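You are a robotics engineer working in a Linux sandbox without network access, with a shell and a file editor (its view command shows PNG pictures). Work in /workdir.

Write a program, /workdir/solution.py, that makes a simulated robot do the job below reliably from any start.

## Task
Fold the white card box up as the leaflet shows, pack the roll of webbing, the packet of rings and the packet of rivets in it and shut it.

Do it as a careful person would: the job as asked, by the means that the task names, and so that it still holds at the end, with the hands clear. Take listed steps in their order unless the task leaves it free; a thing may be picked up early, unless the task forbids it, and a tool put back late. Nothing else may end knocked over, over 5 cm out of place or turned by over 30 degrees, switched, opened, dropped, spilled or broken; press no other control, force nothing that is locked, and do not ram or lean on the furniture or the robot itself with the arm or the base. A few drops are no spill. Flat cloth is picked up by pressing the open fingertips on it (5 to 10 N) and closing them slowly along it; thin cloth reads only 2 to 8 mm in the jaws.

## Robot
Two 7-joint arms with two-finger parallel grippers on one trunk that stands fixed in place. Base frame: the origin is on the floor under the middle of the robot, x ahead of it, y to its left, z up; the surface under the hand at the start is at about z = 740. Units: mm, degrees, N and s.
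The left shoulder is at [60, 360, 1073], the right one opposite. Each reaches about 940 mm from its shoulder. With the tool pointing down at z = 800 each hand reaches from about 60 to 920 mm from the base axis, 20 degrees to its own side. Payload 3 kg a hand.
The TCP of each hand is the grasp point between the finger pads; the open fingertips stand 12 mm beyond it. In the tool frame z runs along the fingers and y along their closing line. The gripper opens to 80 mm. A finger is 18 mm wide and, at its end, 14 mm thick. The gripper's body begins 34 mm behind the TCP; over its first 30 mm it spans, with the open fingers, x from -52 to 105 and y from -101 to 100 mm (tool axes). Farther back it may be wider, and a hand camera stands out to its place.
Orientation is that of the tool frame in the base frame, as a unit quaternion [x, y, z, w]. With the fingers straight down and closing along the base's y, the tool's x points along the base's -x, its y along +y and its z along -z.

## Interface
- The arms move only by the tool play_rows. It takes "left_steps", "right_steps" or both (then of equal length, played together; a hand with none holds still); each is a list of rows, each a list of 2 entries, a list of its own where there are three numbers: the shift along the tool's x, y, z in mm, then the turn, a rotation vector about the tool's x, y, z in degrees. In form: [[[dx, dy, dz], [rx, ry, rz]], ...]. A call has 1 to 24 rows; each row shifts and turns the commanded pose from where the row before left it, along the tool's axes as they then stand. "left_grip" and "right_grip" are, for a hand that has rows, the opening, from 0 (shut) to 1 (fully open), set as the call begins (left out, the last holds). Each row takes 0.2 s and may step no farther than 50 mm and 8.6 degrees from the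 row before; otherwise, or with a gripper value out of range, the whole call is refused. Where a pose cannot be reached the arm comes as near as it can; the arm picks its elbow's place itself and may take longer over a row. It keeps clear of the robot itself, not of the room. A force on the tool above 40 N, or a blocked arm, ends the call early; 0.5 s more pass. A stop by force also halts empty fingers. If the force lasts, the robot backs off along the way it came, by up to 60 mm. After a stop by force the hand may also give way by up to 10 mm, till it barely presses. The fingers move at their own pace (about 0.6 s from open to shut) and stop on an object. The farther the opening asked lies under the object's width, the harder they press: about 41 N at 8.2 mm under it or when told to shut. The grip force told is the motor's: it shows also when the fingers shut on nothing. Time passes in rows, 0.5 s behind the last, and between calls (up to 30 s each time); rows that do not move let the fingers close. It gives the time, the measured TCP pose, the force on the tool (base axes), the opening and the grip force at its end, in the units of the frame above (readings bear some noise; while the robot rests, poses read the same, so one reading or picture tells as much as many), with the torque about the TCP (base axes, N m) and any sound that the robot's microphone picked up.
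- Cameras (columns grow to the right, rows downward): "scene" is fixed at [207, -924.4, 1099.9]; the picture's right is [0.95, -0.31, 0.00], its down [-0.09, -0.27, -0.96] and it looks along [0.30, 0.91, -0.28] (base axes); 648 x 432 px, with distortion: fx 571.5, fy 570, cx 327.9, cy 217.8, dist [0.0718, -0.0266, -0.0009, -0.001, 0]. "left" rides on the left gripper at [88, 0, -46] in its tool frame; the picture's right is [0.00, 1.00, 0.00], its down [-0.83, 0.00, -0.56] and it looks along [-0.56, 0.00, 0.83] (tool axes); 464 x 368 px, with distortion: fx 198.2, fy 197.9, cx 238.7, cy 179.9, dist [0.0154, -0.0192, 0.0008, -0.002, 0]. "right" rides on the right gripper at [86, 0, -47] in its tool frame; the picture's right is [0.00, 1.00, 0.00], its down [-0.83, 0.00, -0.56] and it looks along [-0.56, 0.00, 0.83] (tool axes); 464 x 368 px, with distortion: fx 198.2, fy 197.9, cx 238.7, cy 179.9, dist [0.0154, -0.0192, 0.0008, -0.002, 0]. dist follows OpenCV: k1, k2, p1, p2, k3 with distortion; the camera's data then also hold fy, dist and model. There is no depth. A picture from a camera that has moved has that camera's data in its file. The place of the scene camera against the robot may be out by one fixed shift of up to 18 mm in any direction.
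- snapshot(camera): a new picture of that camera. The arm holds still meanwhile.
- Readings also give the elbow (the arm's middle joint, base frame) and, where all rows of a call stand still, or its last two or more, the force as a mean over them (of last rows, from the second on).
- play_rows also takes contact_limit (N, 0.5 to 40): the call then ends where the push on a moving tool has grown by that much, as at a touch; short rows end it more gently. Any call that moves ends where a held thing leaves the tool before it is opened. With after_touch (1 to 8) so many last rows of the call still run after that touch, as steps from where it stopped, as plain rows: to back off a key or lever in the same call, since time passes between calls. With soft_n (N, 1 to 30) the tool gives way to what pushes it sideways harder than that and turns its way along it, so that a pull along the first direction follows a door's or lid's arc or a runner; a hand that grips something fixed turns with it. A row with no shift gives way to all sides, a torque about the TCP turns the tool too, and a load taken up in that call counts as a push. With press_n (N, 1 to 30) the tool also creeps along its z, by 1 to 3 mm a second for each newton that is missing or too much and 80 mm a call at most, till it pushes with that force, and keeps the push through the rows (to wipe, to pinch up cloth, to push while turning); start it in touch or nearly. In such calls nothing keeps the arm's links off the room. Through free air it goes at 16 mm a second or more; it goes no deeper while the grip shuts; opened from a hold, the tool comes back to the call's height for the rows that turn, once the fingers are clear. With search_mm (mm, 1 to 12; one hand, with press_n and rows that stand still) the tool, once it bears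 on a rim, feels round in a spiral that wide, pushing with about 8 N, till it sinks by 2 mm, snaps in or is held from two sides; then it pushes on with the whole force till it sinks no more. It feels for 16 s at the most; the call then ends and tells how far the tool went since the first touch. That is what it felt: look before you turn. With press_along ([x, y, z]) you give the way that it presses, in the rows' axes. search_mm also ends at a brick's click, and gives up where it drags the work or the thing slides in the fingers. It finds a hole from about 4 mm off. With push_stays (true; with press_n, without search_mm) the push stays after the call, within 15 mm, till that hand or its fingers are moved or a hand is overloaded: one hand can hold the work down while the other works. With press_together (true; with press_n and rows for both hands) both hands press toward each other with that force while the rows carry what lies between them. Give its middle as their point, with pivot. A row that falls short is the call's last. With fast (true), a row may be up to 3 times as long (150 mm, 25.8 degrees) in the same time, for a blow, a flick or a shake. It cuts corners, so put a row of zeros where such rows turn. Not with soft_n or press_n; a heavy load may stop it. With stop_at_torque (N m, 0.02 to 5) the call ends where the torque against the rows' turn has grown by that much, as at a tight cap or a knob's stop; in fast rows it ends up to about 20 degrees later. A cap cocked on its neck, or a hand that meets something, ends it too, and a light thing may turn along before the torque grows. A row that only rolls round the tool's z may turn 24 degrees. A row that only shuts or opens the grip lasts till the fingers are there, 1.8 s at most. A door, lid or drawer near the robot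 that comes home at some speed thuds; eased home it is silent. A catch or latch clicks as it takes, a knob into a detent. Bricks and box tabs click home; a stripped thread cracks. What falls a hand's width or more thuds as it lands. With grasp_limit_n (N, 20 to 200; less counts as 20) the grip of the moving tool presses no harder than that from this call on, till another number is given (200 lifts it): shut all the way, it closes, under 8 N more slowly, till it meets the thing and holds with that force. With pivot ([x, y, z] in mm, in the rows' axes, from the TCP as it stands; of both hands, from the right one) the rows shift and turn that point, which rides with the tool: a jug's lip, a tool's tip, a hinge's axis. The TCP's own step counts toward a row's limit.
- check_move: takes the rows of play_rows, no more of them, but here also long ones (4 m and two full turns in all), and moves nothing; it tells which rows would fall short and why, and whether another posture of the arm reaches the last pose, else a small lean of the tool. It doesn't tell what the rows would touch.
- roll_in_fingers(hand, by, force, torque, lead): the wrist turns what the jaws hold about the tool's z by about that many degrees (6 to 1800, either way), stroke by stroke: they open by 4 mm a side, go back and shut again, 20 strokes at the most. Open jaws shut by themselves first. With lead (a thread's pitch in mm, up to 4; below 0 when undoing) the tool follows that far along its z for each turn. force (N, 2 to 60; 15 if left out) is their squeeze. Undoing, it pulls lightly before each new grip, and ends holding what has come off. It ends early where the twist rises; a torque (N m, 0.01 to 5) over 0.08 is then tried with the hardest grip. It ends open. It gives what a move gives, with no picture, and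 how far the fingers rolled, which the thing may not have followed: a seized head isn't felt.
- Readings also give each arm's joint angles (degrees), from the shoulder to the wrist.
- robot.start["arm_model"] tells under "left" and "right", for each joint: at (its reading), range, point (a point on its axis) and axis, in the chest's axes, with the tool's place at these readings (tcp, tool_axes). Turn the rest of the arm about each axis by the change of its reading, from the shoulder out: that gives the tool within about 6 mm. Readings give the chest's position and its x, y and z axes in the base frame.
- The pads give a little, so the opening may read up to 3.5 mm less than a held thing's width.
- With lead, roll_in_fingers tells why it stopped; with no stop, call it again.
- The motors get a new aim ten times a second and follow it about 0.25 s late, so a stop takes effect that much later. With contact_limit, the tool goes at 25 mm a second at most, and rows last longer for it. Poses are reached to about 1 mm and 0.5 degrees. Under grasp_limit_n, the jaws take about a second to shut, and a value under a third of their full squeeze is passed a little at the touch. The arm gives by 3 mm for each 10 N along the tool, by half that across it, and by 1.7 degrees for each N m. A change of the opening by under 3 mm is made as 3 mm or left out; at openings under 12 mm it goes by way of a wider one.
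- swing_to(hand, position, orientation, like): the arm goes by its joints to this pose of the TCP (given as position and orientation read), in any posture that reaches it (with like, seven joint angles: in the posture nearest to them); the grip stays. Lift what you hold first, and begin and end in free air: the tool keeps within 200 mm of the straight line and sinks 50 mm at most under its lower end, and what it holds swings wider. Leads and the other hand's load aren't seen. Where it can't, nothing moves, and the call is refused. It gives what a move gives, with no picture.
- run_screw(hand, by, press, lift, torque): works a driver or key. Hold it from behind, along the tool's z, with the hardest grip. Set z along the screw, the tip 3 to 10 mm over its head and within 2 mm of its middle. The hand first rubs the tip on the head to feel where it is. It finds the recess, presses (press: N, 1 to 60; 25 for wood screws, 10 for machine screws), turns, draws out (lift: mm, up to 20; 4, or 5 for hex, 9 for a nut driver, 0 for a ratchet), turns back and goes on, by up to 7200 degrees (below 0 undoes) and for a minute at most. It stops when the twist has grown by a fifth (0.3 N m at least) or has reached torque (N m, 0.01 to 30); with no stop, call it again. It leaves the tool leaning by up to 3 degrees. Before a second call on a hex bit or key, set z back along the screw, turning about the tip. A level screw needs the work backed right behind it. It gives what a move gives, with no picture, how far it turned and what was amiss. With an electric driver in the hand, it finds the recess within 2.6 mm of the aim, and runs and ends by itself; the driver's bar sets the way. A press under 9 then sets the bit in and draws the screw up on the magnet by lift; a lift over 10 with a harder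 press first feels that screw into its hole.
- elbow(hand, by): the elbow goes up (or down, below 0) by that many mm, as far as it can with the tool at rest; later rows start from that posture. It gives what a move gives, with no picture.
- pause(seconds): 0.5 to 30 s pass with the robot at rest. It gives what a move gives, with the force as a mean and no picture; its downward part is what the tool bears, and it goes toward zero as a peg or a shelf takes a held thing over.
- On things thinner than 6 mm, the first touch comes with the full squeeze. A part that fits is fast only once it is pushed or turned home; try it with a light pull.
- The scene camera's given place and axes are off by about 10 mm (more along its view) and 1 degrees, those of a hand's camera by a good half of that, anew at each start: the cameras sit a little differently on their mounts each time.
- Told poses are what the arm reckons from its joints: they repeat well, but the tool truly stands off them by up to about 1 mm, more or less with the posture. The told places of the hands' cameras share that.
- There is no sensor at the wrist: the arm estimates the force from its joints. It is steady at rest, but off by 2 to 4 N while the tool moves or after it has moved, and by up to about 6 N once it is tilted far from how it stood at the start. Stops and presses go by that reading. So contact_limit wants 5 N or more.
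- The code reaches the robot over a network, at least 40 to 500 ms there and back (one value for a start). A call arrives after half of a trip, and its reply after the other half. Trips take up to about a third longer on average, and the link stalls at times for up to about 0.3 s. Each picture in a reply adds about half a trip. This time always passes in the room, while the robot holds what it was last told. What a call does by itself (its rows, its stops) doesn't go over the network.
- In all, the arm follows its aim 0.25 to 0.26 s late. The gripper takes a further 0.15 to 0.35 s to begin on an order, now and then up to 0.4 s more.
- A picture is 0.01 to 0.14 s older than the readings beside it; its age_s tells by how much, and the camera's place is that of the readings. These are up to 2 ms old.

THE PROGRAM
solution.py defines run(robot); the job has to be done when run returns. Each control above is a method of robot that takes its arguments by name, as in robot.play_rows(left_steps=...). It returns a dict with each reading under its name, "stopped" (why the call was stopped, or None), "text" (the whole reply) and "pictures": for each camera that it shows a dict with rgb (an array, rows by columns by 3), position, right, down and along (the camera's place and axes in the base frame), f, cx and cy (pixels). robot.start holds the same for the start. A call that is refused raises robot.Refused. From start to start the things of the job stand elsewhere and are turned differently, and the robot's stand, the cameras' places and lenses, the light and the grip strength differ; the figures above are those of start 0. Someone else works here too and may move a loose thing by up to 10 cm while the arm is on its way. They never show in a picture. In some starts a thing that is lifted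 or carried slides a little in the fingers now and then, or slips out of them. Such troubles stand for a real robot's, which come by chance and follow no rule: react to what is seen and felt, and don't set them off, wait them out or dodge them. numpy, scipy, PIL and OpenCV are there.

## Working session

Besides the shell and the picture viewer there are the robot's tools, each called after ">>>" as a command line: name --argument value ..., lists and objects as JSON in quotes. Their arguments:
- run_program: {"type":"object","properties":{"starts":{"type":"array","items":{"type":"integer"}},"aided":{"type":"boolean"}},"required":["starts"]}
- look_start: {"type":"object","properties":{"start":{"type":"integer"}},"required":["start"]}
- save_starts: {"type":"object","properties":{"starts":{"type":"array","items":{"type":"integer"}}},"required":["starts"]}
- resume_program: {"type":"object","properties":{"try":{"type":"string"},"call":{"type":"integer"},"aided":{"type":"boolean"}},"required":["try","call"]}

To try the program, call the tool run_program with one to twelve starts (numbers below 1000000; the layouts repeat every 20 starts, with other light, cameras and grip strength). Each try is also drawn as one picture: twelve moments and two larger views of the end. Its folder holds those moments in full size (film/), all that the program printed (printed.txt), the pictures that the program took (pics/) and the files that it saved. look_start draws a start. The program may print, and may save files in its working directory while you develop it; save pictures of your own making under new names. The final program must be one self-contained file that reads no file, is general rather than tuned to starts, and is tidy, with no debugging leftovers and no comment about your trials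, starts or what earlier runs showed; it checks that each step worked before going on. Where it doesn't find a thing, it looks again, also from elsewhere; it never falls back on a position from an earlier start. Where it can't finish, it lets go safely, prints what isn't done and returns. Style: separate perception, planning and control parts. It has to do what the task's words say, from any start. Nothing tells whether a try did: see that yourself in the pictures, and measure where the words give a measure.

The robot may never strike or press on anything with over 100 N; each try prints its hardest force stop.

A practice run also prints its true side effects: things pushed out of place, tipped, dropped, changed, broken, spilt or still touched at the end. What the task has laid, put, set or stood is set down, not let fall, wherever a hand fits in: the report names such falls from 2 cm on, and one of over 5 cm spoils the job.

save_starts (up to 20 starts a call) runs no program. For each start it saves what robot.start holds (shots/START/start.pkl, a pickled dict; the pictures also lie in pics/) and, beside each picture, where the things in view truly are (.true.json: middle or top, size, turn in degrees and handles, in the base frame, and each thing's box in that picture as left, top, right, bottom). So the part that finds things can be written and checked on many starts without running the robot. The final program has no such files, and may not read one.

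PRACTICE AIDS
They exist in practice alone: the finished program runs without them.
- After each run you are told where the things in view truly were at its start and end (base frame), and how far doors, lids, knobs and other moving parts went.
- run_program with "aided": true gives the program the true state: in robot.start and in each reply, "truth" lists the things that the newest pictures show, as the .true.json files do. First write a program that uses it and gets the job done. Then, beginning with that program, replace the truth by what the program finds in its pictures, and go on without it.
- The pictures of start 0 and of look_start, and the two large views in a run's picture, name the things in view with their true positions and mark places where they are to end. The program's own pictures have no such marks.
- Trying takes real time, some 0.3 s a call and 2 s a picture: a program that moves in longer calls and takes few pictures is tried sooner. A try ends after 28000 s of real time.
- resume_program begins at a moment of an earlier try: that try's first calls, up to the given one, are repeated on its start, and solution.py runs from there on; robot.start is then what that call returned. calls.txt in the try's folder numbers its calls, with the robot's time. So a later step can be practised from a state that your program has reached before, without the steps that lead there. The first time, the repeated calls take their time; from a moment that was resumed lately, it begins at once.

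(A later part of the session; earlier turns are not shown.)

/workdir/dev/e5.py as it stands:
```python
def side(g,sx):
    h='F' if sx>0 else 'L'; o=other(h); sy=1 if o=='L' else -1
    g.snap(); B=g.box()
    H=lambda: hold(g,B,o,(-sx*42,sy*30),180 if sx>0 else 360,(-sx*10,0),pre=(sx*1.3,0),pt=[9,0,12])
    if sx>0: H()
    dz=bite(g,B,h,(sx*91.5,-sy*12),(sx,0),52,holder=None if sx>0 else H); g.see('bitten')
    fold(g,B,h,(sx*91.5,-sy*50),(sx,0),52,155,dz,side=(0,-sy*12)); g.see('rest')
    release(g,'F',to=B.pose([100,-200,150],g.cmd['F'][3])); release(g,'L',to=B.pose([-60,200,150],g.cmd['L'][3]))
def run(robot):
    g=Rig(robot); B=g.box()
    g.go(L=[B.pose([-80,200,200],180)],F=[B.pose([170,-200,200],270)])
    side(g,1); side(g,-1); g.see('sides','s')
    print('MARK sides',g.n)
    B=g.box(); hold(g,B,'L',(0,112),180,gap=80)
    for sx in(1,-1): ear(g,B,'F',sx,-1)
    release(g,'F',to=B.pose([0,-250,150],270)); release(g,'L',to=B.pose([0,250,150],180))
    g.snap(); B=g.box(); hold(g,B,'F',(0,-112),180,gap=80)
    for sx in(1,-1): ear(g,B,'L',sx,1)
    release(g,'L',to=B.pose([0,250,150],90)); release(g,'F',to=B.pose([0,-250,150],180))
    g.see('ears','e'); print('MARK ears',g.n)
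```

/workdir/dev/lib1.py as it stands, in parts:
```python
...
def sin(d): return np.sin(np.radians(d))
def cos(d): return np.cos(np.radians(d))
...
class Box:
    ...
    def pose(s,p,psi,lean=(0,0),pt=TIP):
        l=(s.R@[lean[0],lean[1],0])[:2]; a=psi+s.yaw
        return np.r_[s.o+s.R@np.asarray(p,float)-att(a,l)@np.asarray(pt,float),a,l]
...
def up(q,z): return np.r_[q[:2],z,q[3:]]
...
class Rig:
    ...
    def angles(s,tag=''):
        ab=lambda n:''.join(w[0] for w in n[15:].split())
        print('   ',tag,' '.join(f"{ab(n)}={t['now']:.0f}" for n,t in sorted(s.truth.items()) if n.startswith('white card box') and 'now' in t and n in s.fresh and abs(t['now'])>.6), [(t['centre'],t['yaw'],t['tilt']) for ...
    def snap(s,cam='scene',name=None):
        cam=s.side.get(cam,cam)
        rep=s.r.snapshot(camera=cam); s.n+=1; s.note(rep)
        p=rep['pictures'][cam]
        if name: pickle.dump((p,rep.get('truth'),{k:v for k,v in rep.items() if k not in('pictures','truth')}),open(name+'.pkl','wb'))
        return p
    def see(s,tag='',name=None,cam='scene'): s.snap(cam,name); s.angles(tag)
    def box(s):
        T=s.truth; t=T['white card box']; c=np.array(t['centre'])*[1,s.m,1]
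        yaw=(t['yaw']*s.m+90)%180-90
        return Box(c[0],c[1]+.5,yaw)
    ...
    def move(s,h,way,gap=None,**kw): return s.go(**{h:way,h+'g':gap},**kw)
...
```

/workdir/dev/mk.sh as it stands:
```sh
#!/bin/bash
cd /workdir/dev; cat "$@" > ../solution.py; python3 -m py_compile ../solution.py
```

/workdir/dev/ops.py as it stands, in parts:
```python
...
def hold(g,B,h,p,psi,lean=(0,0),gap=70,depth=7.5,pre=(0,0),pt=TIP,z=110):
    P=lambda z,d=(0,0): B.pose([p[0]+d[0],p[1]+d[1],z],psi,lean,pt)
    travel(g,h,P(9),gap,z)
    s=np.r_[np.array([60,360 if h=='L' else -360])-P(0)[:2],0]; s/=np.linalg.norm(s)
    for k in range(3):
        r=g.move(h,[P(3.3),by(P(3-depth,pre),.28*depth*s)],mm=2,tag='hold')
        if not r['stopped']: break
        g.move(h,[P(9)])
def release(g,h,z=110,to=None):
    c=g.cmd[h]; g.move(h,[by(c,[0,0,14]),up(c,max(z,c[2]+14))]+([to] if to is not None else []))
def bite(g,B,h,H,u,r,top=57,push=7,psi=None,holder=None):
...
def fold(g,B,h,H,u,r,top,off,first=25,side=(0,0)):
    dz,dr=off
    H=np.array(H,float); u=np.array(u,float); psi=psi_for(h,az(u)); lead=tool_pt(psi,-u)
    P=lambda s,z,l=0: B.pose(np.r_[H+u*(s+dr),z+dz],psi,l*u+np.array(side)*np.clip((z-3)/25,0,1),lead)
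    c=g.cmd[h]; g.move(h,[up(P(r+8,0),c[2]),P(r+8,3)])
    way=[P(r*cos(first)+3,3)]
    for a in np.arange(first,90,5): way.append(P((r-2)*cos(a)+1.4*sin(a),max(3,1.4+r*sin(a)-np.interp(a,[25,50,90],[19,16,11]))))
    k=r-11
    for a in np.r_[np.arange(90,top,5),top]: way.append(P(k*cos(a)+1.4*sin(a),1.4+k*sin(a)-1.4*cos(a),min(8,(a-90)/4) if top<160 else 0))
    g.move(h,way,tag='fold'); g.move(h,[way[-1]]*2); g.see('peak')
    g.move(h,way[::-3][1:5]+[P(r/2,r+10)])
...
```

```bash
cd /workdir
cat > dev/e7.py <<'E'
def chain(t1,ph,s,off=1.4):
    "point on the outer face of the inner wall, s from its hinge"
    d=lambda a:np.array([-cos(a),sin(a)])
    return np.array([-87,1.4])+51*d(t1)+7*d((t1+ph)/2)+s*d(ph)+off*d(ph-90)
def front(g):
    g.snap(); B=g.box(); psi=180
    hold(g,B,'L',(0,119),180,lean=(0,-1),gap=80)
    dz,dr=bite(g,B,'F',(0,-141.5),(0,-1),53.5,top=62,psi=psi); g.see('bitten')
    def P(yz,gap,lean,edge):
        pt=np.array([0,gap/2+(14 if edge else 0),12.])
        return B.pose([0,yz[0]-dr,yz[1]+dz],psi,(0,-lean),pt)
    G=60
    c=g.cmd['F']; g.move('F',[up(P((-205,3),G,0,1),c[2])],G); g.move('F',[P((-205,3),G,0,1)])
    e=np.array([-4.5,-14])
    way=[P((-200,3),G,0,1)]
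    for t1,ph,l in((3,28,0),(8,42,2),(15,58,4),(24,74,6),(34,90,8)):
        way.append(P(chain(t1,ph,50)+[-14*np.tan(np.radians(17-l)),-14],G,l,1))
    g.move('F',way,mm=6,tag='p1'); g.see()
    for t1,ph,s in((45,108,36),(58,128,37),(70,148,39),(80,166,44)):
        g.move('F',[P(chain(t1,ph,s),G,10,1)],mm=6,tag='p2'); g.see((t1,ph))
    g.move('F',[P(chain(85,182,32),G,10,0),P(chain(87,195,32),G,10,0)],mm=6,tag='p3'); g.see()
    g.snap('scene','f1')
    def Q(ph,s,l):
        c=chain(90,ph,s); gap=(c[0]+88.4)*cos(l)
        return P(c,gap,l,0),gap
    q=P(chain(90,200,32),46,8,0); g.move('F',[q,q],46,tag='p4'); g.see()
    release(g,'L',to=B.pose([0,220,150],180))
    for ph,s,l in((210,35,6),(225,38,4),(240,40,2),(252,40,0),(262,40,0),(270,40,0)):
        q,gap=Q(ph,s,l); g.move('F',[(g.cmd['F']+q)/2,q,q],gap-(1.5 if ph==270 else 0),tag='p5',grasp_limit_n=20); g.see((ph,round(gap)))
    g.move('F',[q]*3,30); g.move('F',[up(q,120)]); g.see('rest','f2')
def run(robot):
    g=Rig(robot); front(g); print('MARK front',g.n)
E
sh dev/mk.sh lib1.py geo.py ops.py e7.py
```

```text
(no output)
```

>>> resume_program --try "031_start0" --call 78 --aided true

```text
start 0: the program ran to its end; ended at 233 s after 23 calls; force stops 0; side effects: set box is still touched; set box lid is still touched; picture: runs/032_start0/film.png
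truly, at the start (base frame, mm): white card box middle [493.0, -49.0, 741.0], turned 0.0 degrees; roll of webbing middle [401.0, -391.0, 750.0], turned 9.0 degrees; white card box inside top [493.0, -48.0, 743.0], turned 0.0 degrees; packet of rings middle [683.0, -334.0, 750.0], turned 109.0 degrees; packet of rivets middle [546.0, 404.0, 750.0], turned -165.0 degrees; white card box lid middle [493.0, 170.0, 741.0], turned to 0.0 degrees (shut 90.0, open 0.0); white card box back wall middle [493.0, 63.0, 741.0], turned to -0.0 degrees (shut 90.0, open 0.0); white card box right lid wing middle [600.0, 173.0, 741.0], turned to 0.0 degrees (shut 90.0, open 0.0); white card box right back ear middle [610.0, 62.0, 741.0], turned to 0.0 degrees (shut 90.0, open 0.0); white card box left lid wing middle [386.0, 173.0, 741.0], turned to 0.0 degrees (shut 90.0, open 0.0); white card box lid flap middle [494.0, 272.0, 741.0], turned to 0.0 degrees (shut 90.0, open 0.0); white card box left back ear middle [376.0, 63.0, 741.0], turned to 0.0 degrees (shut 90.0, open 0.0); white card box inner wall middle [492.0, -219.0, 741.0], turned to -0.0 degrees (shut 90.0, open 0.0); white card box right side middle [610.0, -50.0, 741.0], turned to 0.0 degrees (shut 90.0, open 0.0); white card box wall top middle [492.0, -191.0, 741.0], turned to -0.0 degrees (shut 90.0, open 0.0); white card box front wall middle [493.0, -162.0, 741.0], turned to -0.0 degrees (shut 90.0, open 0.0)
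truly, at the end (base frame, mm): white card box middle [492.0, -48.0, 741.0], turned -2.0 degrees; roll of webbing middle [401.0, -391.0, 750.0], turned 9.0 degrees; white card box inside top [492.0, -47.0, 743.0], turned -2.0 degrees; packet of rings middle [683.0, -334.0, 750.0], turned 109.0 degrees; packet of rivets middle [546.0, 404.0, 750.0], turned -165.0 degrees; white card box back wall middle [496.0, 64.0, 741.0], turned to 0.1 degrees (shut 90.0, open 0.0); white card box front wall middle [489.0, -161.0, 742.0], turned to 0.0 degrees (shut 90.0, open 0.0); white card box right back ear middle [564.0, 34.0, 772.0], turned to 88.1 degrees (shut 90.0, open 0.0); white card box left front ear middle [422.0, -130.0, 772.0], turned to 88.4 degrees (shut 90.0, open 0.0); white card box left back ear middle [426.0, 37.0, 772.0], turned to 89.0 degrees (shut 90.0, open 0.0); white card box right front ear middle [558.0, -135.0, 772.0], turned to 88.2 degrees (shut 90.0, open 0.0); white card box wall top middle [488.0, -190.0, 742.0], turned to 3.0 degrees (shut 90.0, open 0.0); white card box inner wall middle [487.0, -216.0, 750.0], turned to 16.4 degrees (shut 90.0, open 0.0); white card box lid middle [499.0, 171.0, 741.0], turned to -0.0 degrees (shut 90.0, open 0.0); white card box left side middle [396.0, -46.0, 767.0], turned to 79.0 degrees (shut 90.0, open 0.0); white card box right side middle [589.0, -51.0, 767.0], turned to 78.2 degrees (shut 90.0, open 0.0)
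truly, parts that move: white card box lid turns from 90 (shut) to 0 (open) degrees: 0 at the start, -0.1 to 0 on the way, -0 at the end; white card box back wall turns from 90 (shut) to 0 (open) degrees: -0 at the start, -0 to 0.1 on the way, 0.1 at the end; white card box right lid wing turns from 90 (shut) to 0 (open) degrees: 0 at the start, 0 to 0.1 on the way, 0.1 at the end; white card box right back ear turns from 90 (shut) to 0 (open) degrees: 0 at the start, -8.6 to 158 on the way, 88.1 at the end; white card box left lid wing turns from 90 (shut) to 0 (open) degrees: 0 at the start, 0 to 0.1 on the way, 0.1 at the end; white card box lid flap turns from 90 (shut) to 0 (open) degrees: 0 at the start, 0 to 0 on the way, 0 at the end; white card box left back ear turns from 90 (shut) to 0 (open) degrees: 0 at the start, -11.9 to 160.1 on the way, 89 at the end; white card box inner wall turns from 90 (shut) to 0 (open) degrees: -0 at the start, -0 to 41 on the way, 16.4 at the end
[3] hold t=197 L: d[ 2.5 -0.9  7.4] F[-1.1  0.6 18. ] g79.8 F: d[-0.3 -0.1  0.2] F[0.  0.7 0.9] g80.0  
bite dz 0.14 z0 0.56 dr -1.9 f [ -2.6 -10.5   0. ] left [-0.3 -4.5  3. ]
    bitten iw=16 lbe=89 lfe=88 rbe=88 rs=78 wt=3 [([492.0, -48.0, 741.0], -2.0, 0)]
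[14] p1 t=223 L: d[3.1 0.2 7.6] F[-0.7  3.6 17.8] g79.6 F: d[-0.1 -0.2  0.3] F[-2.9  0.7 -0.5] g60.0  
     iw=16 lbe=89 lfe=88 rbe=88 rfe=88 wt=3 [([492.0, -48.0, 741.0], -2.0, 0)]
[16] p2 t=226 L: d[3.1 0.1 7.6] F[-1.2  3.8 18.9] g79.6 F: d[-0.3 -0.   0.2] F[-1.8 -0.6  0.6] g60.0  
    (45, 108) iw=16 lbe=89 lfe=88 rbe=88 rfe=88 wt=3 [([492.0, -48.0, 741.0], -2.0, 0)]
[18] p2 t=228 L: d[3.1 0.1 7.6] F[-0.6  3.9 17.5] g79.6 F: d[-0.4  0.2  0.1] F[-2.2 -0.8  0. ] g60.0  
    (58, 128) iw=16 lbe=89 lfe=88 rbe=88 rfe=88 wt=3 [([492.0, -48.0, 741.0], -2.0, 0)]
[20] p2 t=230 L: d[3.1 0.  7.6] F[-1.1  3.3 18.5] g79.6 F: d[-0.3 -0.7  0.1] F[-2.1  0.8 -0.2] g60.0  
    (70, 148) iw=16 lbe=89 lfe=88 rbe=88 rfe=88 wt=3 [([492.0, -48.0, 741.0], -2.0, 0)]
[22] p2 t=233 L: d[3.1 0.  7.6] F[-0.7  3.5 18. ] g79.6 F: d[-0.6 -0.1  0.3] F[-1.5 -0.2  0.3] g60.0  
    (80, 166) iw=16 lbe=89 lfe=88 ls=79 rbe=88 rfe=88 rs=78 wt=3 [([492.0, -48.0, 741.0], -2.0, 0)]
HANDS TOO CLOSE 6.965050110020329 p3
```

```bash
cd /workdir; python3 - <<'E'
s=open('dev/e7.py').read()
s=s.replace("way=[P((-200,3),G,0,1)]","way=[P((-192,3),G,0,1)]")
s=s.replace("((3,28,0),(8,42,2),(15,58,4),(24,74,6),(34,90,8)):\n        way.append(P(chain(t1,ph,50)+[-14*np.tan(np.radians(17-l)),-14],G,l,1))",
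"((0,30,0),(0,42,0),(4,56,2),(14,74,5),(28,92,8)):\n        way.append(P(chain(t1,ph,46.5 if ph<60 else 50)+[-14*np.tan(np.radians(17-l)),-14],G,l,1))")
s=s.replace("g.move('F',way,mm=6,tag='p1'); g.see()","g.move('F',way[:4],mm=4,tag='p1'); g.see(); g.move('F',way[4:],mm=6,tag='p1'); g.see()")
s=s.replace("top=62","top=68").replace("(0,119)","(0,121)")
s=s.replace("G=60","G=68")
s=s.replace("q=P(chain(90,200,32),46,8,0); g.move('F',[q,q],46,tag='p4'); g.see()","q=P(chain(90,205,30),50,10,0); g.move('F',[q,q],50,tag='p4'); g.see()")
open('dev/e7.py','w').write(s)
s=open('dev/geo.py').read()
s=s.replace("if d<8:","if d<4:")
open('dev/geo.py','w').write(s)
E
sh dev/mk.sh lib1.py geo.py ops.py e7.py
```

```text
(no output)
```

>>> resume_program --try "031_start0" --call 78 --aided true

```text
start 0: the program ran to its end; ended at 239 s after 28 calls; force stops 0; side effects: set box is still touched; set box inner is still touched; set box lid is still touched; picture: runs/033_start0/film.png
truly, at the start (base frame, mm): white card box middle [493.0, -49.0, 741.0], turned 0.0 degrees; roll of webbing middle [401.0, -391.0, 750.0], turned 9.0 degrees; white card box inside top [493.0, -48.0, 743.0], turned 0.0 degrees; packet of rings middle [683.0, -334.0, 750.0], turned 109.0 degrees; packet of rivets middle [546.0, 404.0, 750.0], turned -165.0 degrees; white card box lid middle [493.0, 170.0, 741.0], turned to 0.0 degrees (shut 90.0, open 0.0); white card box back wall middle [493.0, 63.0, 741.0], turned to -0.0 degrees (shut 90.0, open 0.0); white card box right lid wing middle [600.0, 173.0, 741.0], turned to 0.0 degrees (shut 90.0, open 0.0); white card box right back ear middle [610.0, 62.0, 741.0], turned to 0.0 degrees (shut 90.0, open 0.0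); white card box left lid wing middle [386.0, 173.0, 741.0], turned to 0.0 degrees (shut 90.0, open 0.0); white card box lid flap middle [494.0, 272.0, 741.0], turned to 0.0 degrees (shut 90.0, open 0.0); white card box left back ear middle [376.0, 63.0, 741.0], turned to 0.0 degrees (shut 90.0, open 0.0); white card box inner wall middle [492.0, -219.0, 741.0], turned to -0.0 degrees (shut 90.0, open 0.0); white card box right side middle [610.0, -50.0, 741.0], turned to 0.0 degrees (shut 90.0, open 0.0); white card box wall top middle [492.0, -191.0, 741.0], turned to -0.0 degrees (shut 90.0, open 0.0); white card box front wall middle [493.0, -162.0, 741.0], turned to -0.0 degrees (shut 90.0, open 0.0)
truly, at the end (base frame, mm): white card box middle [492.0, -48.0, 741.0], turned -2.0 degrees; roll of webbing middle [401.0, -391.0, 750.0], turned 9.0 degrees; white card box inside top [493.0, -47.0, 743.0], turned -2.0 degrees; packet of rings middle [683.0, -334.0, 750.0], turned 109.0 degrees; packet of rivets middle [546.0, 404.0, 750.0], turned -165.0 degrees; white card box wall top middle [490.0, -130.0, 796.0], turned to 23.3 degrees (shut 90.0, open 0.0); white card box back wall middle [496.0, 64.0, 741.0], turned to 0.1 degrees (shut 90.0, open 0.0); white card box inner wall middle [491.0, -103.0, 798.0], turned to 64.5 degrees (shut 90.0, open 0.0); white card box front wall middle [490.0, -133.0, 767.0], turned to 94.0 degrees (shut 90.0, open 0.0); white card box right back ear middle [563.0, 34.0, 772.0], turned to 88.1 degrees (shut 90.0, open 0.0); white card box left front ear middle [421.0, -118.0, 772.0], turned to 113.5 degrees (shut 90.0, open 0.0); white card box right front ear middle [560.0, -123.0, 772.0], turned to 110.4 degrees (shut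 90.0, open 0.0); white card box left back ear middle [427.0, 37.0, 772.0], turned to 89.0 degrees (shut 90.0, open 0.0); white card box lid middle [499.0, 171.0, 741.0], turned to -0.1 degrees (shut 90.0, open 0.0); white card box left side middle [396.0, -45.0, 767.0], turned to 79.1 degrees (shut 90.0, open 0.0); white card box right side middle [589.0, -51.0, 767.0], turned to 79.1 degrees (shut 90.0, open 0.0)
truly, parts that move: white card box lid turns from 90 (shut) to 0 (open) degrees: 0 at the start, -0.1 to 0 on the way, -0.1 at the end; white card box back wall turns from 90 (shut) to 0 (open) degrees: -0 at the start, -0 to 0.1 on the way, 0.1 at the end; white card box right lid wing turns from 90 (shut) to 0 (open) degrees: 0 at the start, 0 to 0.1 on the way, 0.1 at the end; white card box right back ear turns from 90 (shut) to 0 (open) degrees: 0 at the start, 0 to 88.1 on the way, 88.1 at the end; white card box left lid wing turns from 90 (shut) to 0 (open) degrees: 0 at the start, 0 to 0.1 on the way, 0.1 at the end; white card box lid flap turns from 90 (shut) to 0 (open) degrees: 0 at the start, 0 to 0 on the way, 0 at the end; white card box left back ear turns from 90 (shut) to 0 (open) degrees: 0 at the start, 0 to 89 on the way, 89 at the end; white card box inner wall turns from 90 (shut) to 0 (open) degrees: -0 at the start, -0 to 65.3 on the way, 64.5 at the end
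[3] hold t=197 L: d[ 2.5 -1.2  7.4] F[-1.5  0.4 18.3] g79.8 F: d[-0.3 -0.1  0.2] F[-0.1  0.6 -0.1] g80.0  
bite dz 0.32 z0 0.49 dr -2.0 f [ -1.7 -10.    1.1] left [-0.2 -3.4  3.6]
    bitten iw=21 lbe=89 lfe=88 rbe=88 rs=78 wt=3 [([492.0, -48.0, 741.0], -2.0, 0)]
[14] p1 t=223 L: d[3.1 0.1 7.6] F[-1.3  3.9 18. ] g79.6 F: d[-0.3 -1.4  0.2] F[-2.8 -2.7  0.2] g67.8  
     fw=4 iw=36 lbe=89 lfe=88 rbe=88 rs=78 wt=10 [([492.0, -48.0, 741.0], -2.0, 0)]
[16] p1 t=226 L: d[3.1 0.  7.6] F[-1.   3.3 18.3] g79.6 F: d[-0.3 -1.1  0.2] F[-3.9 -4.5  1.9] g67.6  
     fw=27 iw=48 lbe=89 lfe=88 rbe=88 rfe=88 wt=16 [([492.0, -48.0, 741.0], -2.0, 0)]
[18] p2 t=229 L: d[3.1 0.  7.6] F[-0.7  3.5 18.5] g79.6 F: d[-0.5 -0.8  0.3] F[-3.2 -2.8 -0.5] g67.8  
    (45, 108) fw=44 iw=49 lbe=89 lfe=88 rbe=88 rfe=88 wt=16 [([492.0, -48.0, 741.0], -2.0, 0)]
[20] p2 t=231 L: d[3.1 0.  7.6] F[-0.8  2.6 18.1] g79.6 F: d[-0.6 -0.5  0.8] F[-1.6 -0.9  2.1] g68.0  
    (58, 128) fw=59 iw=53 lbe=89 lfe=88 rbe=88 rfe=88 wt=16 [([492.0, -48.0, 741.0], -2.0, 0)]
[22] p2 t=233 L: d[3.1 0.  7.6] F[-1.1  2.8 18.6] g79.6 F: d[-0.6 -0.3  1.2] F[-2.7 -0.9  2.9] g68.0  
    (70, 148) fw=74 iw=57 lbe=89 lfe=88 rbe=88 rfe=88 rs=78 wt=16 [([492.0, -48.0, 741.0], -2.0, 0)]
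[24] p2 t=235 L: d[3.1 0.  7.6] F[-1.2  2.8 18.3] g79.6 F: d[-0.6 -0.5  0.8] F[-2.2 -1.3  3.3] g68.0  
    (80, 166) fw=89 iw=60 lbe=89 lfe=90 ls=79 rbe=88 rfe=90 wt=16 [([492.0, -48.0, 741.0], -2.0, 0)]
[26] p3 t=238 L: d[3.1 0.  7.6] F[ 0.1  2.9 17.2] g79.6 F: d[-0.6 -3.5  8.8] F[ -9.4 -12.4  27. ] g67.2  
     fw=94 iw=65 lbe=89 lfe=113 ls=79 rbe=88 rfe=110 rs=79 wt=22 [([492.0, -48.0, 741.0], -2.0, 0)]
HANDS TOO CLOSE 3.693569703212141 p4
```

```bash
cd /workdir; cat > dev/e7.py <<'E'
def chain(t1,ph,s,off=1.4):
    "point on the outer face of the inner wall, s from its hinge"
    d=lambda a:np.array([-cos(a),sin(a)])
    wt=np.interp(ph-t1,[0,45,65,115,140,155,168,180],[0,10,16,18,28,38,58,90])
    return np.array([-87,1.4])+51*d(t1)+7*d(t1+wt)+s*d(ph)+off*d(ph-90)
def front(g):
    g.snap(); B=g.box(); psi=180
    hold(g,B,'L',(0,119),180,lean=(0,-1),gap=80)
    dz,dr=bite(g,B,'F',(0,-141.5),(0,-1),53.5,top=68,psi=psi); g.see('bitten')
    def P(yz,gap,edge):
        pt=np.array([0,gap/2+(14 if edge else 0),12.])
        return B.pose([0,yz[0]-dr,yz[1]+dz],psi,(0,0),pt)
    G=40
    c=g.cmd['F']; g.move('F',[up(P((-205,3),G,1),c[2])],G); g.move('F',[P((-205,3),G,1)])
    way=[P((-192,3),G,1)]
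    for t1,ph in((0,30),(0,42),(4,56),(14,74),(28,92)):
        way.append(P(chain(t1,ph,46.5 if ph<60 else 50)+[-4.3,-14],G,1))
    g.move('F',way,mm=4,tag='p1'); g.see()
    g.move('F',[P(chain(t1,ph,37),G,1) for t1,ph in((42,108),(53,128),(63,148),(70,166),(75,180))],mm=5,tag='p2'); g.see()
    for t1,ph in((79,195),(83,210)):
        g.move('F',[P(chain(t1,ph,24),G,0)],mm=2,tag='p3'); g.see((t1,ph))
    g.snap('scene','f1')
    def Q(t1,ph,s):
        c=chain(t1,ph,s); gap=c[0]+88.4+51*cos(t1)
        return P(c,gap,0),gap
    release(g,'L',to=B.pose([0,220,150],180))
    for t1,ph,s in((86,222,24),(88,235,25),(89,248,27),(90,260,30),(90,270,34)):
        q,gap=Q(t1,ph,s); g.move('F',[(g.cmd['F']+q)/2,q,q],gap-(1.5 if ph==270 else 0),tag='p5',grasp_limit_n=20); g.see((ph,round(gap)))
    g.move('F',[q]*3,30); g.move('F',[up(q,120)]); g.see('rest','f2')
def run(robot):
    g=Rig(robot); front(g); print('MARK front',g.n)
E
sh dev/mk.sh lib1.py geo.py ops.py e7.py
```

```text
(no output)
```

>>> resume_program --try "031_start0" --call 78 --aided true

```text
start 0: the program ran to its end; ended at 235 s after 20 calls; force stops 0; side effects: set box is still touched; set box inner is still touched; set box lid is still touched; picture: runs/034_start0/film.png
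truly, at the start (base frame, mm): white card box middle [493.0, -49.0, 741.0], turned 0.0 degrees; roll of webbing middle [401.0, -391.0, 750.0], turned 9.0 degrees; white card box inside top [493.0, -48.0, 743.0], turned 0.0 degrees; packet of rings middle [683.0, -334.0, 750.0], turned 109.0 degrees; packet of rivets middle [546.0, 404.0, 750.0], turned -165.0 degrees; white card box lid middle [493.0, 170.0, 741.0], turned to 0.0 degrees (shut 90.0, open 0.0); white card box back wall middle [493.0, 63.0, 741.0], turned to -0.0 degrees (shut 90.0, open 0.0); white card box right lid wing middle [600.0, 173.0, 741.0], turned to 0.0 degrees (shut 90.0, open 0.0); white card box right back ear middle [610.0, 62.0, 741.0], turned to 0.0 degrees (shut 90.0, open 0.0); white card box left lid wing middle [386.0, 173.0, 741.0], turned to 0.0 degrees (shut 90.0, open 0.0); white card box lid flap middle [494.0, 272.0, 741.0], turned to 0.0 degrees (shut 90.0, open 0.0); white card box left back ear middle [376.0, 63.0, 741.0], turned to 0.0 degrees (shut 90.0, open 0.0); white card box inner wall middle [492.0, -219.0, 741.0], turned to -0.0 degrees (shut 90.0, open 0.0); white card box right side middle [610.0, -50.0, 741.0], turned to 0.0 degrees (shut 90.0, open 0.0); white card box wall top middle [492.0, -191.0, 741.0], turned to -0.0 degrees (shut 90.0, open 0.0); white card box front wall middle [493.0, -162.0, 741.0], turned to -0.0 degrees (shut 90.0, open 0.0)
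truly, at the end (base frame, mm): white card box middle [492.0, -49.0, 741.0], turned -2.0 degrees; roll of webbing middle [401.0, -391.0, 750.0], turned 9.0 degrees; white card box inside top [492.0, -47.0, 743.0], turned -2.0 degrees; packet of rings middle [683.0, -334.0, 750.0], turned 109.0 degrees; packet of rivets middle [546.0, 404.0, 750.0], turned -165.0 degrees; white card box back wall middle [496.0, 63.0, 741.0], turned to 0.1 degrees (shut 90.0, open 0.0); white card box wall top middle [490.0, -142.0, 796.0], turned to 17.4 degrees (shut 90.0, open 0.0); white card box inner wall middle [490.0, -116.0, 798.0], turned to 82.7 degrees (shut 90.0, open 0.0); white card box front wall middle [490.0, -139.0, 767.0], turned to 81.9 degrees (shut 90.0, open 0.0); white card box right back ear middle [563.0, 33.0, 772.0], turned to 88.1 degrees (shut 90.0, open 0.0); white card box left front ear middle [423.0, -127.0, 772.0], turned to 95.7 degrees (shut 90.0, open 0.0); white card box left back ear middle [427.0, 37.0, 772.0], turned to 89.0 degrees (shut 90.0, open 0.0); white card box right front ear middle [558.0, -129.0, 772.0], turned to 100.1 degrees (shut 90.0, open 0.0); white card box lid middle [499.0, 170.0, 741.0], turned to -0.1 degrees (shut 90.0, open 0.0); white card box left side middle [396.0, -46.0, 767.0], turned to 79.8 degrees (shut 90.0, open 0.0); white card box right side middle [588.0, -52.0, 767.0], turned to 79.8 degrees (shut 90.0, open 0.0)
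truly, parts that move: white card box lid turns from 90 (shut) to 0 (open) degrees: 0 at the start, -0.1 to 0 on the way, -0.1 at the end; white card box back wall turns from 90 (shut) to 0 (open) degrees: -0 at the start, -0 to 0.5 on the way, 0.1 at the end; white card box right lid wing turns from 90 (shut) to 0 (open) degrees: 0 at the start, 0 to 0.1 on the way, 0.1 at the end; white card box right back ear turns from 90 (shut) to 0 (open) degrees: 0 at the start, 0 to 88.1 on the way, 88.1 at the end; white card box left lid wing turns from 90 (shut) to 0 (open) degrees: 0 at the start, 0 to 0.1 on the way, 0.1 at the end; white card box lid flap turns from 90 (shut) to 0 (open) degrees: 0 at the start, 0 to 0 on the way, 0 at the end; white card box left back ear turns from 90 (shut) to 0 (open) degrees: 0 at the start, 0 to 89 on the way, 89 at the end; white card box inner wall turns from 90 (shut) to 0 (open) degrees: -0 at the start, -0 to 82.7 on the way, 82.7 at the end
[3] hold t=197 L: d[ 2.7 -0.6  7.3] F[-1.1  3.  18.2] g79.6 F: d[-0.3  0.   0.2] F[0.2 0.9 0.8] g80.0  
bite dz 0.23 z0 0.77 dr -1.8 f [ -2.4 -10.3   0.2] left [-0.2 -3.1  3.6]
    bitten iw=22 lbe=89 lfe=88 rbe=88 rs=78 wt=3 [([492.0, -48.0, 741.0], -2.0, 0)]
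[15] p1 t=226 L: d[3.3 0.1 7.4] F[-0.4  3.8 17.5] g79.6 F: d[-0.6 -0.6  0.5] F[-4.3 -2.4 -0.1] g39.6  
     fw=26 iw=47 lbe=89 lfe=88 rbe=88 rfe=88 wt=15 [([492.0, -49.0, 742.0], -2.0, 0)]
[17] p2 t=232 L: d[3.3 0.  7.4] F[-0.4  3.6 18.2] g79.6 F: d[-0.3  0.6  2.7] F[-4.2 -0.3  5.3] g40.0  
     fw=76 iw=82 lbe=89 lfe=88 ls=79 rbe=88 rfe=92 rs=78 wt=18 [([492.0, -49.0, 741.0], -2.0, 0)]
[19] p3 t=234 L: d[3.3 0.  7.4] F[ 0.2  3.6 17.1] g79.6 F: d[-0.5  1.5  5.4] F[-4.8  0.2 13.7] g40.0  
    (79, 195) fw=82 iw=83 lbe=89 lfe=96 ls=80 rbe=88 rfe=100 rs=80 wt=17 [([492.0, -49.0, 741.0], -2.0, 0)]
HANDS TOO CLOSE 3.7311210998880853 p3
```

```bash
cd /workdir; sed -i 's/G=40/G=56/' dev/e7.py; python3 - <<'E'
s=open('dev/e5.py').read()
s=s.replace("52,155,dz","52,168 if sx>0 else 164,dz")
open('dev/e5.py','w').write(s)
s=open('dev/ops.py').read()
s=s.replace("min(8,(a-90)/4) if top<160 else 0","min(8,(a-90)/4)")
open('dev/ops.py','w').write(s)
E
sh dev/mk.sh lib1.py geo.py ops.py e5.py
```

```text
(no output)
```

>>> run_program --starts '[0]' --aided true

```text
start 0: the program ran to its end; ended at 188 s after 77 calls; force stops 0; side effects: none; picture: runs/035_start0/film.png
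truly, at the start (base frame, mm): white card box middle [493.0, -49.0, 741.0], turned 0.0 degrees; roll of webbing middle [401.0, -391.0, 750.0], turned 9.0 degrees; white card box inside top [493.0, -48.0, 743.0], turned 0.0 degrees; packet of rings middle [683.0, -334.0, 750.0], turned 109.0 degrees; packet of rivets middle [546.0, 404.0, 750.0], turned -165.0 degrees; white card box lid middle [493.0, 170.0, 741.0], turned to 0.0 degrees (shut 90.0, open 0.0); white card box back wall middle [493.0, 63.0, 741.0], turned to -0.0 degrees (shut 90.0, open 0.0); white card box right lid wing middle [600.0, 173.0, 741.0], turned to 0.0 degrees (shut 90.0, open 0.0); white card box right back ear middle [610.0, 62.0, 741.0], turned to 0.0 degrees (shut 90.0, open 0.0); white card box left lid wing middle [386.0, 173.0, 741.0], turned to 0.0 degrees (shut 90.0, open 0.0); white card box lid flap middle [494.0, 272.0, 741.0], turned to 0.0 degrees (shut 90.0, open 0.0); white card box left back ear middle [376.0, 63.0, 741.0], turned to 0.0 degrees (shut 90.0, open 0.0); white card box inner wall middle [492.0, -219.0, 741.0], turned to -0.0 degrees (shut 90.0, open 0.0); white card box right side middle [610.0, -50.0, 741.0], turned to 0.0 degrees (shut 90.0, open 0.0); white card box wall top middle [492.0, -191.0, 741.0], turned to -0.0 degrees (shut 90.0, open 0.0); white card box front wall middle [493.0, -162.0, 741.0], turned to -0.0 degrees (shut 90.0, open 0.0)
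truly, at the end (base frame, mm): white card box middle [490.0, -49.0, 742.0], turned -2.0 degrees; roll of webbing middle [401.0, -391.0, 750.0], turned 9.0 degrees; white card box inside top [490.0, -48.0, 743.0], turned -2.0 degrees; packet of rings middle [683.0, -334.0, 750.0], turned 109.0 degrees; packet of rivets middle [546.0, 404.0, 750.0], turned -165.0 degrees; white card box lid middle [497.0, 170.0, 741.0], turned to 0.0 degrees (shut 90.0, open 0.0); white card box lid flap middle [500.0, 272.0, 742.0], turned to 0.0 degrees (shut 90.0, open 0.0); white card box inner wall middle [485.0, -219.0, 742.0], turned to 0.2 degrees (shut 90.0, open 0.0); white card box wall top middle [486.0, -190.0, 742.0], turned to -0.2 degrees (shut 90.0, open 0.0); white card box right lid wing middle [604.0, 170.0, 742.0], turned to 0.0 degrees (shut 90.0, open 0.0); white card box left lid wing middle [390.0, 176.0, 742.0], turned to 0.1 degrees (shut 90.0, open 0.0); white card box front wall middle [487.0, -162.0, 742.0], turned to 0.0 degrees (shut 90.0, open 0.0); white card box back wall middle [494.0, 63.0, 742.0], turned to -0.0 degrees (shut 90.0, open 0.0); white card box left front ear middle [421.0, -131.0, 771.0], turned to 88.9 degrees (shut 90.0, open 0.0); white card box right back ear middle [560.0, 33.0, 771.0], turned to 88.1 degrees (shut 90.0, open 0.0); white card box right front ear middle [554.0, -136.0, 771.0], turned to 88.2 degrees (shut 90.0, open 0.0)
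truly, parts that move: white card box lid turns from 90 (shut) to 0 (open) degrees: 0 at the start, -0.1 to 0 on the way, 0 at the end; white card box back wall turns from 90 (shut) to 0 (open) degrees: -0 at the start, -0 to 0.1 on the way, -0 at the end; white card box right lid wing turns from 90 (shut) to 0 (open) degrees: 0 at the start, 0 to 0.1 on the way, 0 at the end; white card box right back ear turns from 90 (shut) to 0 (open) degrees: 0 at the start, -54.4 to 158.3 on the way, 88.1 at the end; white card box left lid wing turns from 90 (shut) to 0 (open) degrees: 0 at the start, 0 to 0.1 on the way, 0.1 at the end; white card box lid flap turns from 90 (shut) to 0 (open) degrees: 0 at the start, 0 to 0 on the way, 0 at the end; white card box left back ear turns from 90 (shut) to 0 (open) degrees: 0 at the start, -48.2 to 160.1 on the way, 89.1 at the end; white card box inner wall turns from 90 (shut) to 0 (open) degrees: -0 at the start, -0 to 0.3 on the way, 0.2 at the end
[4] hold t=9 L: d[ 0.  -1.6  7.2] F[-1.2  0.7 16.8] g70.0 F: d[ 0.  -0.4  0.4] F[-2.5 -0.4  0.9] g80.0  
bite dz 0.48 z0 1.39 dr -2.3 f [ 7.3  0.3 -1.4] left [ 4.  -2.5  3.7]
    bitten rs=23 [([490.0, -50.0, 741.0], -1.0, 0)]
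[15] fold t=40 L: d[-1.4 -1.8  7.2] F[-3.4 -0.8 14.9] g70.0 F: d[ 4.  -0.3 11.2] F[ 4.2 -3.4 21.9] g0.0  
    peak rbe=-54 rfe=-49 rs=154 [([490.0, -50.0, 741.0], -1.0, 0)]
    rest rbe=-26 rfe=-23 rs=86 [([490.0, -50.0, 741.0], -1.0, 0)]
[25] hold t=61 L: d[-0.7  0.7  0.1] F[ 0.1 -0.7  0.6] g0.0 F: d[2.6 0.5 7.6] F[ 1.2 -0.7 15.4] g70.0  
bite dz 0.01 z0 1.07 dr -1.5 f [-8.8  0.6  1.5] left [-4.9  1.2  1.8]
    bitten ls=22 rbe=-26 rfe=-23 rs=86 [([492.0, -50.0, 741.0], -1.0, 0)]
[35] fold t=87 L: d[-3.2  0.2  8.8] F[-14.4   3.4  20.6] g0.0 F: d[3.3 0.5 7.7] F[ 4.7  1.7 12.1] g70.2  
    peak lbe=-48 lfe=-54 ls=154 rbe=-26 rfe=-23 rs=86 [([492.0, -49.0, 741.0], -2.0, 0)]
    rest lbe=-23 lfe=-26 ls=85 rbe=-26 rfe=-23 rs=86 [([492.0, -49.0, 741.0], -2.0, 0)]
    sides lbe=-23 rbe=-26 rfe=-23 [([491.0, -49.0, 741.0], -2.0, 0)]
MARK sides 42
[44] hold t=103 L: d[ 1.9 -0.5  7.6] F[ 0.1  1.1 16.1] g80.0 F: d[-1.  -0.7  0.9] F[-1.7  0.6 -0.1] g70.2  
[47] ear t=113 L: d[ 2.  -0.5  7.6] F[-0.7  1.7 18.6] g80.0 F: d[-0.6 -0.   0.5] F[-3.5 -0.9 -0.8] g80.0  
    swept lbe=-23 ls=85 rbe=-26 rfe=159 rs=82 [([491.0, -49.0, 741.0], -2.0, 0)]
    rest lbe=-23 ls=85 rbe=-26 rfe=88 rs=82 [([491.0, -49.0, 741.0], -2.0, 0)]
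[53] ear t=129 L: d[ 2.  -0.6  7.6] F[-0.5  1.4 18.4] g80.0 F: d[-0.7 -0.2  0.5] F[-1.4  1.3 -0.1] g80.0  
    swept lbe=-23 lfe=161 ls=82 rbe=-26 rs=82 [([491.0, -49.0, 741.0], -2.0, 0)]
    rest lbe=-23 lfe=89 ls=82 rbe=-26 rs=82 [([491.0, -49.0, 741.0], -2.0, 0)]
[61] hold t=146 L: d[-0.6  0.1  0.1] F[-0.7  0.1  0.3] g80.0 F: d[1.1 0.7 7.8] F[-3.7 -1.1 18.4] g80.0  
[65] ear t=161 L: d[-0.7 -0.   0.5] F[ 0.1 -1.2 -0.8] g80.0 F: d[1.2 0.8 7.8] F[-3.2 -0.6 17.7] g80.0  
    swept lfe=89 ls=82 rbe=158 rfe=88 rs=83 [([491.0, -49.0, 741.0], -2.0, 0)]
    rest lfe=89 ls=82 rbe=88 rfe=88 rs=82 [([491.0, -49.0, 741.0], -2.0, 0)]
[71] ear t=177 L: d[-0.3  0.8  0.1] F[-0.2  0.   0.7] g80.0 F: d[1.1 0.8 7.8] F[-0.4  1.  16.9] g80.0  
    swept lbe=160 lfe=89 ls=82 rbe=88 rfe=88 rs=82 [([491.0, -49.0, 741.0], -2.0, 0)]
    rest lbe=89 lfe=89 ls=82 rbe=88 rfe=88 rs=82 [([491.0, -49.0, 741.0], -2.0, 0)]
    ears lfe=89 rbe=88 rfe=88 [([490.0, -49.0, 742.0], -2.0, 0)]
MARK ears 77
```

```bash
cd /workdir; sh dev/mk.sh lib1.py geo.py ops.py e7.py
```

```text
(no output)
```

>>> resume_program --try "035_start0" --call 77 --aided true

```text
start 0: the program ran to its end; ended at 254 s after 37 calls; force stops 0; side effects: set box front is still touched; set box inner is still touched; picture: runs/036_start0/film.png
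truly, at the start (base frame, mm): white card box middle [493.0, -49.0, 741.0], turned 0.0 degrees; roll of webbing middle [401.0, -391.0, 750.0], turned 9.0 degrees; white card box inside top [493.0, -48.0, 743.0], turned 0.0 degrees; packet of rings middle [683.0, -334.0, 750.0], turned 109.0 degrees; packet of rivets middle [546.0, 404.0, 750.0], turned -165.0 degrees; white card box lid middle [493.0, 170.0, 741.0], turned to 0.0 degrees (shut 90.0, open 0.0); white card box back wall middle [493.0, 63.0, 741.0], turned to -0.0 degrees (shut 90.0, open 0.0); white card box right lid wing middle [600.0, 173.0, 741.0], turned to 0.0 degrees (shut 90.0, open 0.0); white card box right back ear middle [610.0, 62.0, 741.0], turned to 0.0 degrees (shut 90.0, open 0.0); white card box left lid wing middle [386.0, 173.0, 741.0], turned to 0.0 degrees (shut 90.0, open 0.0); white card box lid flap middle [494.0, 272.0, 741.0], turned to 0.0 degrees (shut 90.0, open 0.0); white card box left back ear middle [376.0, 63.0, 741.0], turned to 0.0 degrees (shut 90.0, open 0.0); white card box inner wall middle [492.0, -219.0, 741.0], turned to -0.0 degrees (shut 90.0, open 0.0); white card box right side middle [610.0, -50.0, 741.0], turned to 0.0 degrees (shut 90.0, open 0.0); white card box wall top middle [492.0, -191.0, 741.0], turned to -0.0 degrees (shut 90.0, open 0.0); white card box front wall middle [493.0, -162.0, 741.0], turned to -0.0 degrees (shut 90.0, open 0.0)
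truly, at the end (base frame, mm): white card box middle [489.0, -65.0, 803.0], turned -2.0 degrees; roll of webbing middle [401.0, -391.0, 750.0], turned 9.0 degrees; white card box inside top [489.0, -63.0, 804.0], turned -2.0 degrees; packet of rings middle [683.0, -334.0, 750.0], turned 109.0 degrees; packet of rivets middle [546.0, 404.0, 750.0], turned -165.0 degrees; white card box inner wall middle [487.0, -123.0, 856.0], turned to 104.6 degrees (shut 90.0, open 0.0); white card box wall top middle [486.0, -138.0, 875.0], turned to 35.2 degrees (shut 90.0, open 0.0); white card box front wall middle [486.0, -145.0, 848.0], turned to 86.8 degrees (shut 90.0, open 0.0); white card box left front ear middle [423.0, -138.0, 848.0], turned to 89.3 degrees (shut 90.0, open 0.0); white card box right front ear middle [550.0, -142.0, 848.0], turned to 89.3 degrees (shut 90.0, open 0.0); white card box left side middle [396.0, -56.0, 828.0], turned to 87.5 degrees (shut 90.0, open 0.0); white card box right side middle [581.0, -62.0, 828.0], turned to 87.5 degrees (shut 90.0, open 0.0); white card box lid middle [495.0, 150.0, 761.0], turned to 2.0 degrees (shut 90.0, open 0.0); white card box left back ear middle [427.0, 25.0, 810.0], turned to 88.6 degrees (shut 90.0, open 0.0); white card box right back ear middle [555.0, 21.0, 810.0], turned to 87.6 degrees (shut 90.0, open 0.0); white card box lid flap middle [498.0, 251.0, 745.0], turned to 0.1 degrees (shut 90.0, open 0.0)
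truly, parts that move: white card box lid turns from 90 (shut) to 0 (open) degrees: 0 at the start, -0.1 to 2 on the way, 2 at the end; white card box back wall turns from 90 (shut) to 0 (open) degrees: -0 at the start, -0 to 0.8 on the way, 0.1 at the end; white card box right lid wing turns from 90 (shut) to 0 (open) degrees: 0 at the start, 0 to 0.1 on the way, 0.1 at the end; white card box right back ear turns from 90 (shut) to 0 (open) degrees: 0 at the start, -54.4 to 158.3 on the way, 87.6 at the end; white card box left lid wing turns from 90 (shut) to 0 (open) degrees: 0 at the start, 0 to 0.1 on the way, 0.1 at the end; white card box lid flap turns from 90 (shut) to 0 (open) degrees: 0 at the start, 0 to 0.1 on the way, 0.1 at the end; white card box left back ear turns from 90 (shut) to 0 (open) degrees: 0 at the start, -48.2 to 160.1 on the way, 88.6 at the end; white card box inner wall turns from 90 (shut) to 0 (open) degrees: -0 at the start, -0 to 127.9 on the way, 104.6 at the end
[3] hold t=196 L: d[ 1.9 -0.3  7.3] F[-1.6  0.9 18.1] g79.6 F: d[-0.3  0.1  0.1] F[-1.6 -0.4  1.2] g80.0  
bite dz 0.28 z0 0.30 dr -1.1 f [ -3.8 -11.6   4.7] left [-0.4 -2.9  3.6]
    bitten iw=22 lbe=89 lfe=89 rbe=88 rs=82 wt=3 [([490.0, -48.0, 741.0], -2.0, 0)]
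[15] p1 t=225 L: d[2.7 1.4 7.4] F[-1.1  4.  18.6] g79.6 F: d[-0.6 -0.4  0. ] F[-3.  -2.1  0.6] g55.8  
     fw=26 iw=47 lbe=89 lfe=89 rbe=88 rfe=88 wt=15 [([491.0, -48.0, 742.0], -2.0, 0)]
[17] p2 t=231 L: d[2.7 1.2 7.3] F[-0.9  3.9 18.2] g79.6 F: d[-0.4  0.6  1. ] F[-2.8  0.   2.4] g56.0  
     fw=76 iw=86 lbe=89 lfe=89 ls=82 rbe=88 rfe=88 wt=17 [([491.0, -48.0, 741.0], -2.0, 0)]
[19] p3 t=233 L: d[2.7 1.2 7.3] F[-1.   3.5 18.2] g79.6 F: d[-0.7 -0.1  3.4] F[-3.8 -0.3  7.4] g56.0  
    (79, 195) fw=80 iw=90 lbe=89 lfe=91 ls=82 rbe=88 rfe=90 rs=82 wt=17 [([491.0, -48.0, 741.0], -2.0, 0)]
[21] p3 t=235 L: d[2.7 1.1 7.3] F[-1.   3.7 18.3] g79.6 F: d[-0.3  0.6  2.3] F[-4.2 -0.5  5.5] g56.0  
    (83, 210) fw=85 iw=105 lbe=89 lfe=89 ls=85 rbe=88 rfe=89 rs=85 wt=16 [([491.0, -48.0, 741.0], -2.0, 0)]
[25] p5 t=240 L: d[-0.3  0.9  0.2] F[ 0.  -1.9  0.2] g80.0 F: d[-0.3  0.6  1.5] F[-2.1 -0.6  3.6] g36.0  
    (222, 23) fw=86 iw=113 lbe=89 lfe=89 ls=86 rbe=88 rfe=89 rs=86 wt=13 [([491.0, -51.0, 741.0], -2.0, 0)]
[27] p5 t=242 L: d[-0.4  0.9  0.3] F[-0.3 -1.5  0.4] g80.0 F: d[-0.3 -0.3  1.8] F[-2.9 -0.2  5.3] g21.0  
    (235, 20) fw=90 iw=126 lbe=89 lfe=90 ls=86 rbe=88 rfe=90 rs=86 wt=13 [([491.0, -50.0, 741.0], -2.0, 0)]
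[29] p5 t=245 L: d[-0.5  0.8  0.4] F[-0.3 -1.9  0.5] g80.0 F: d[-0.3 -0.4  5.5] F[-5.5 -1.2 15.4] g18.4  
    (248, 18) fw=90 iw=128 lbe=89 lfe=90 ls=86 rbe=88 rfe=90 rs=86 wt=19 [([491.0, -50.0, 741.0], -2.0, 0)]
[31] p5 t=247 L: d[-0.7  0.8  0.5] F[-0.1 -1.8  0.1] g80.0 F: d[-0.1 -0.3  8. ] F[-7.1 -3.6 22.6] g16.8  
    (260, 14) fw=90 iw=126 lbe=89 lfe=90 ls=87 rbe=88 rfe=90 rs=87 wt=32 [([491.0, -50.0, 741.0], -2.0, 0)]
[33] p5 t=249 L: d[-0.6  0.8  0.5] F[-0.1 -1.9  0.2] g80.0 F: d[ 0.8 -0.8  7.9] F[-4.  -3.7 22.1] g11.2  
    (270, 10) fw=90 iw=122 lbe=89 lfe=90 ls=87 rbe=88 rfe=90 rs=87 wt=53 [([491.0, -50.0, 741.0], -2.0, 0)]
    rest fw=87 iw=105 lbe=89 lfe=89 ls=88 l=2 rbe=88 rfe=89 rs=88 wt=35 [([488.0, -65.0, 803.0], -2.0, 13)]
MARK front 37
```

```bash
cd /workdir; cat > dev/e8.py <<'E'
def run(robot):
    g=Rig(robot); g.snap(); B=g.box(); g.angles()
    g.show0=g.show
    def P(gap,z): return B.pose([0,-88.4+gap/2,z],180)
    def step(gap,z,cmd=None,**kw):
        q=P(gap,z); r=g.move('F',[(g.cmd['F']+q)/2,q,q,q],cmd or gap,mm=3,tag=f'{gap},{z}',**kw); g.see(); 
        if 'click' in r['text']: print(r['text'][-300:])
    step(26,33); step(28,14); step(20,13); step(14,13); step(10,13,9.5,grasp_limit_n=20); step(10,13,4,grasp_limit_n=200)
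    g.snap('scene','a'); g.snap('F','b')
    step(10,13,12); step(10,8,12); step(10,4,12); step(10,0,12)
    step(10,12,12); step(40,14); step(70,14); g.move('F',[P(70,100)]); g.see('rest','c')
E
sh dev/mk.sh lib1.py geo.py ops.py e8.py; sed -n 100,106p runs/036_start0/calls.txt
```

```text
100 236.4 s snapshot
101 238.9 s play_rows
102 240.4 s play_rows
103 240.9 s snapshot
104 242.5 s play_rows
105 242.9 s snapshot
106 244.6 s play_rows
```

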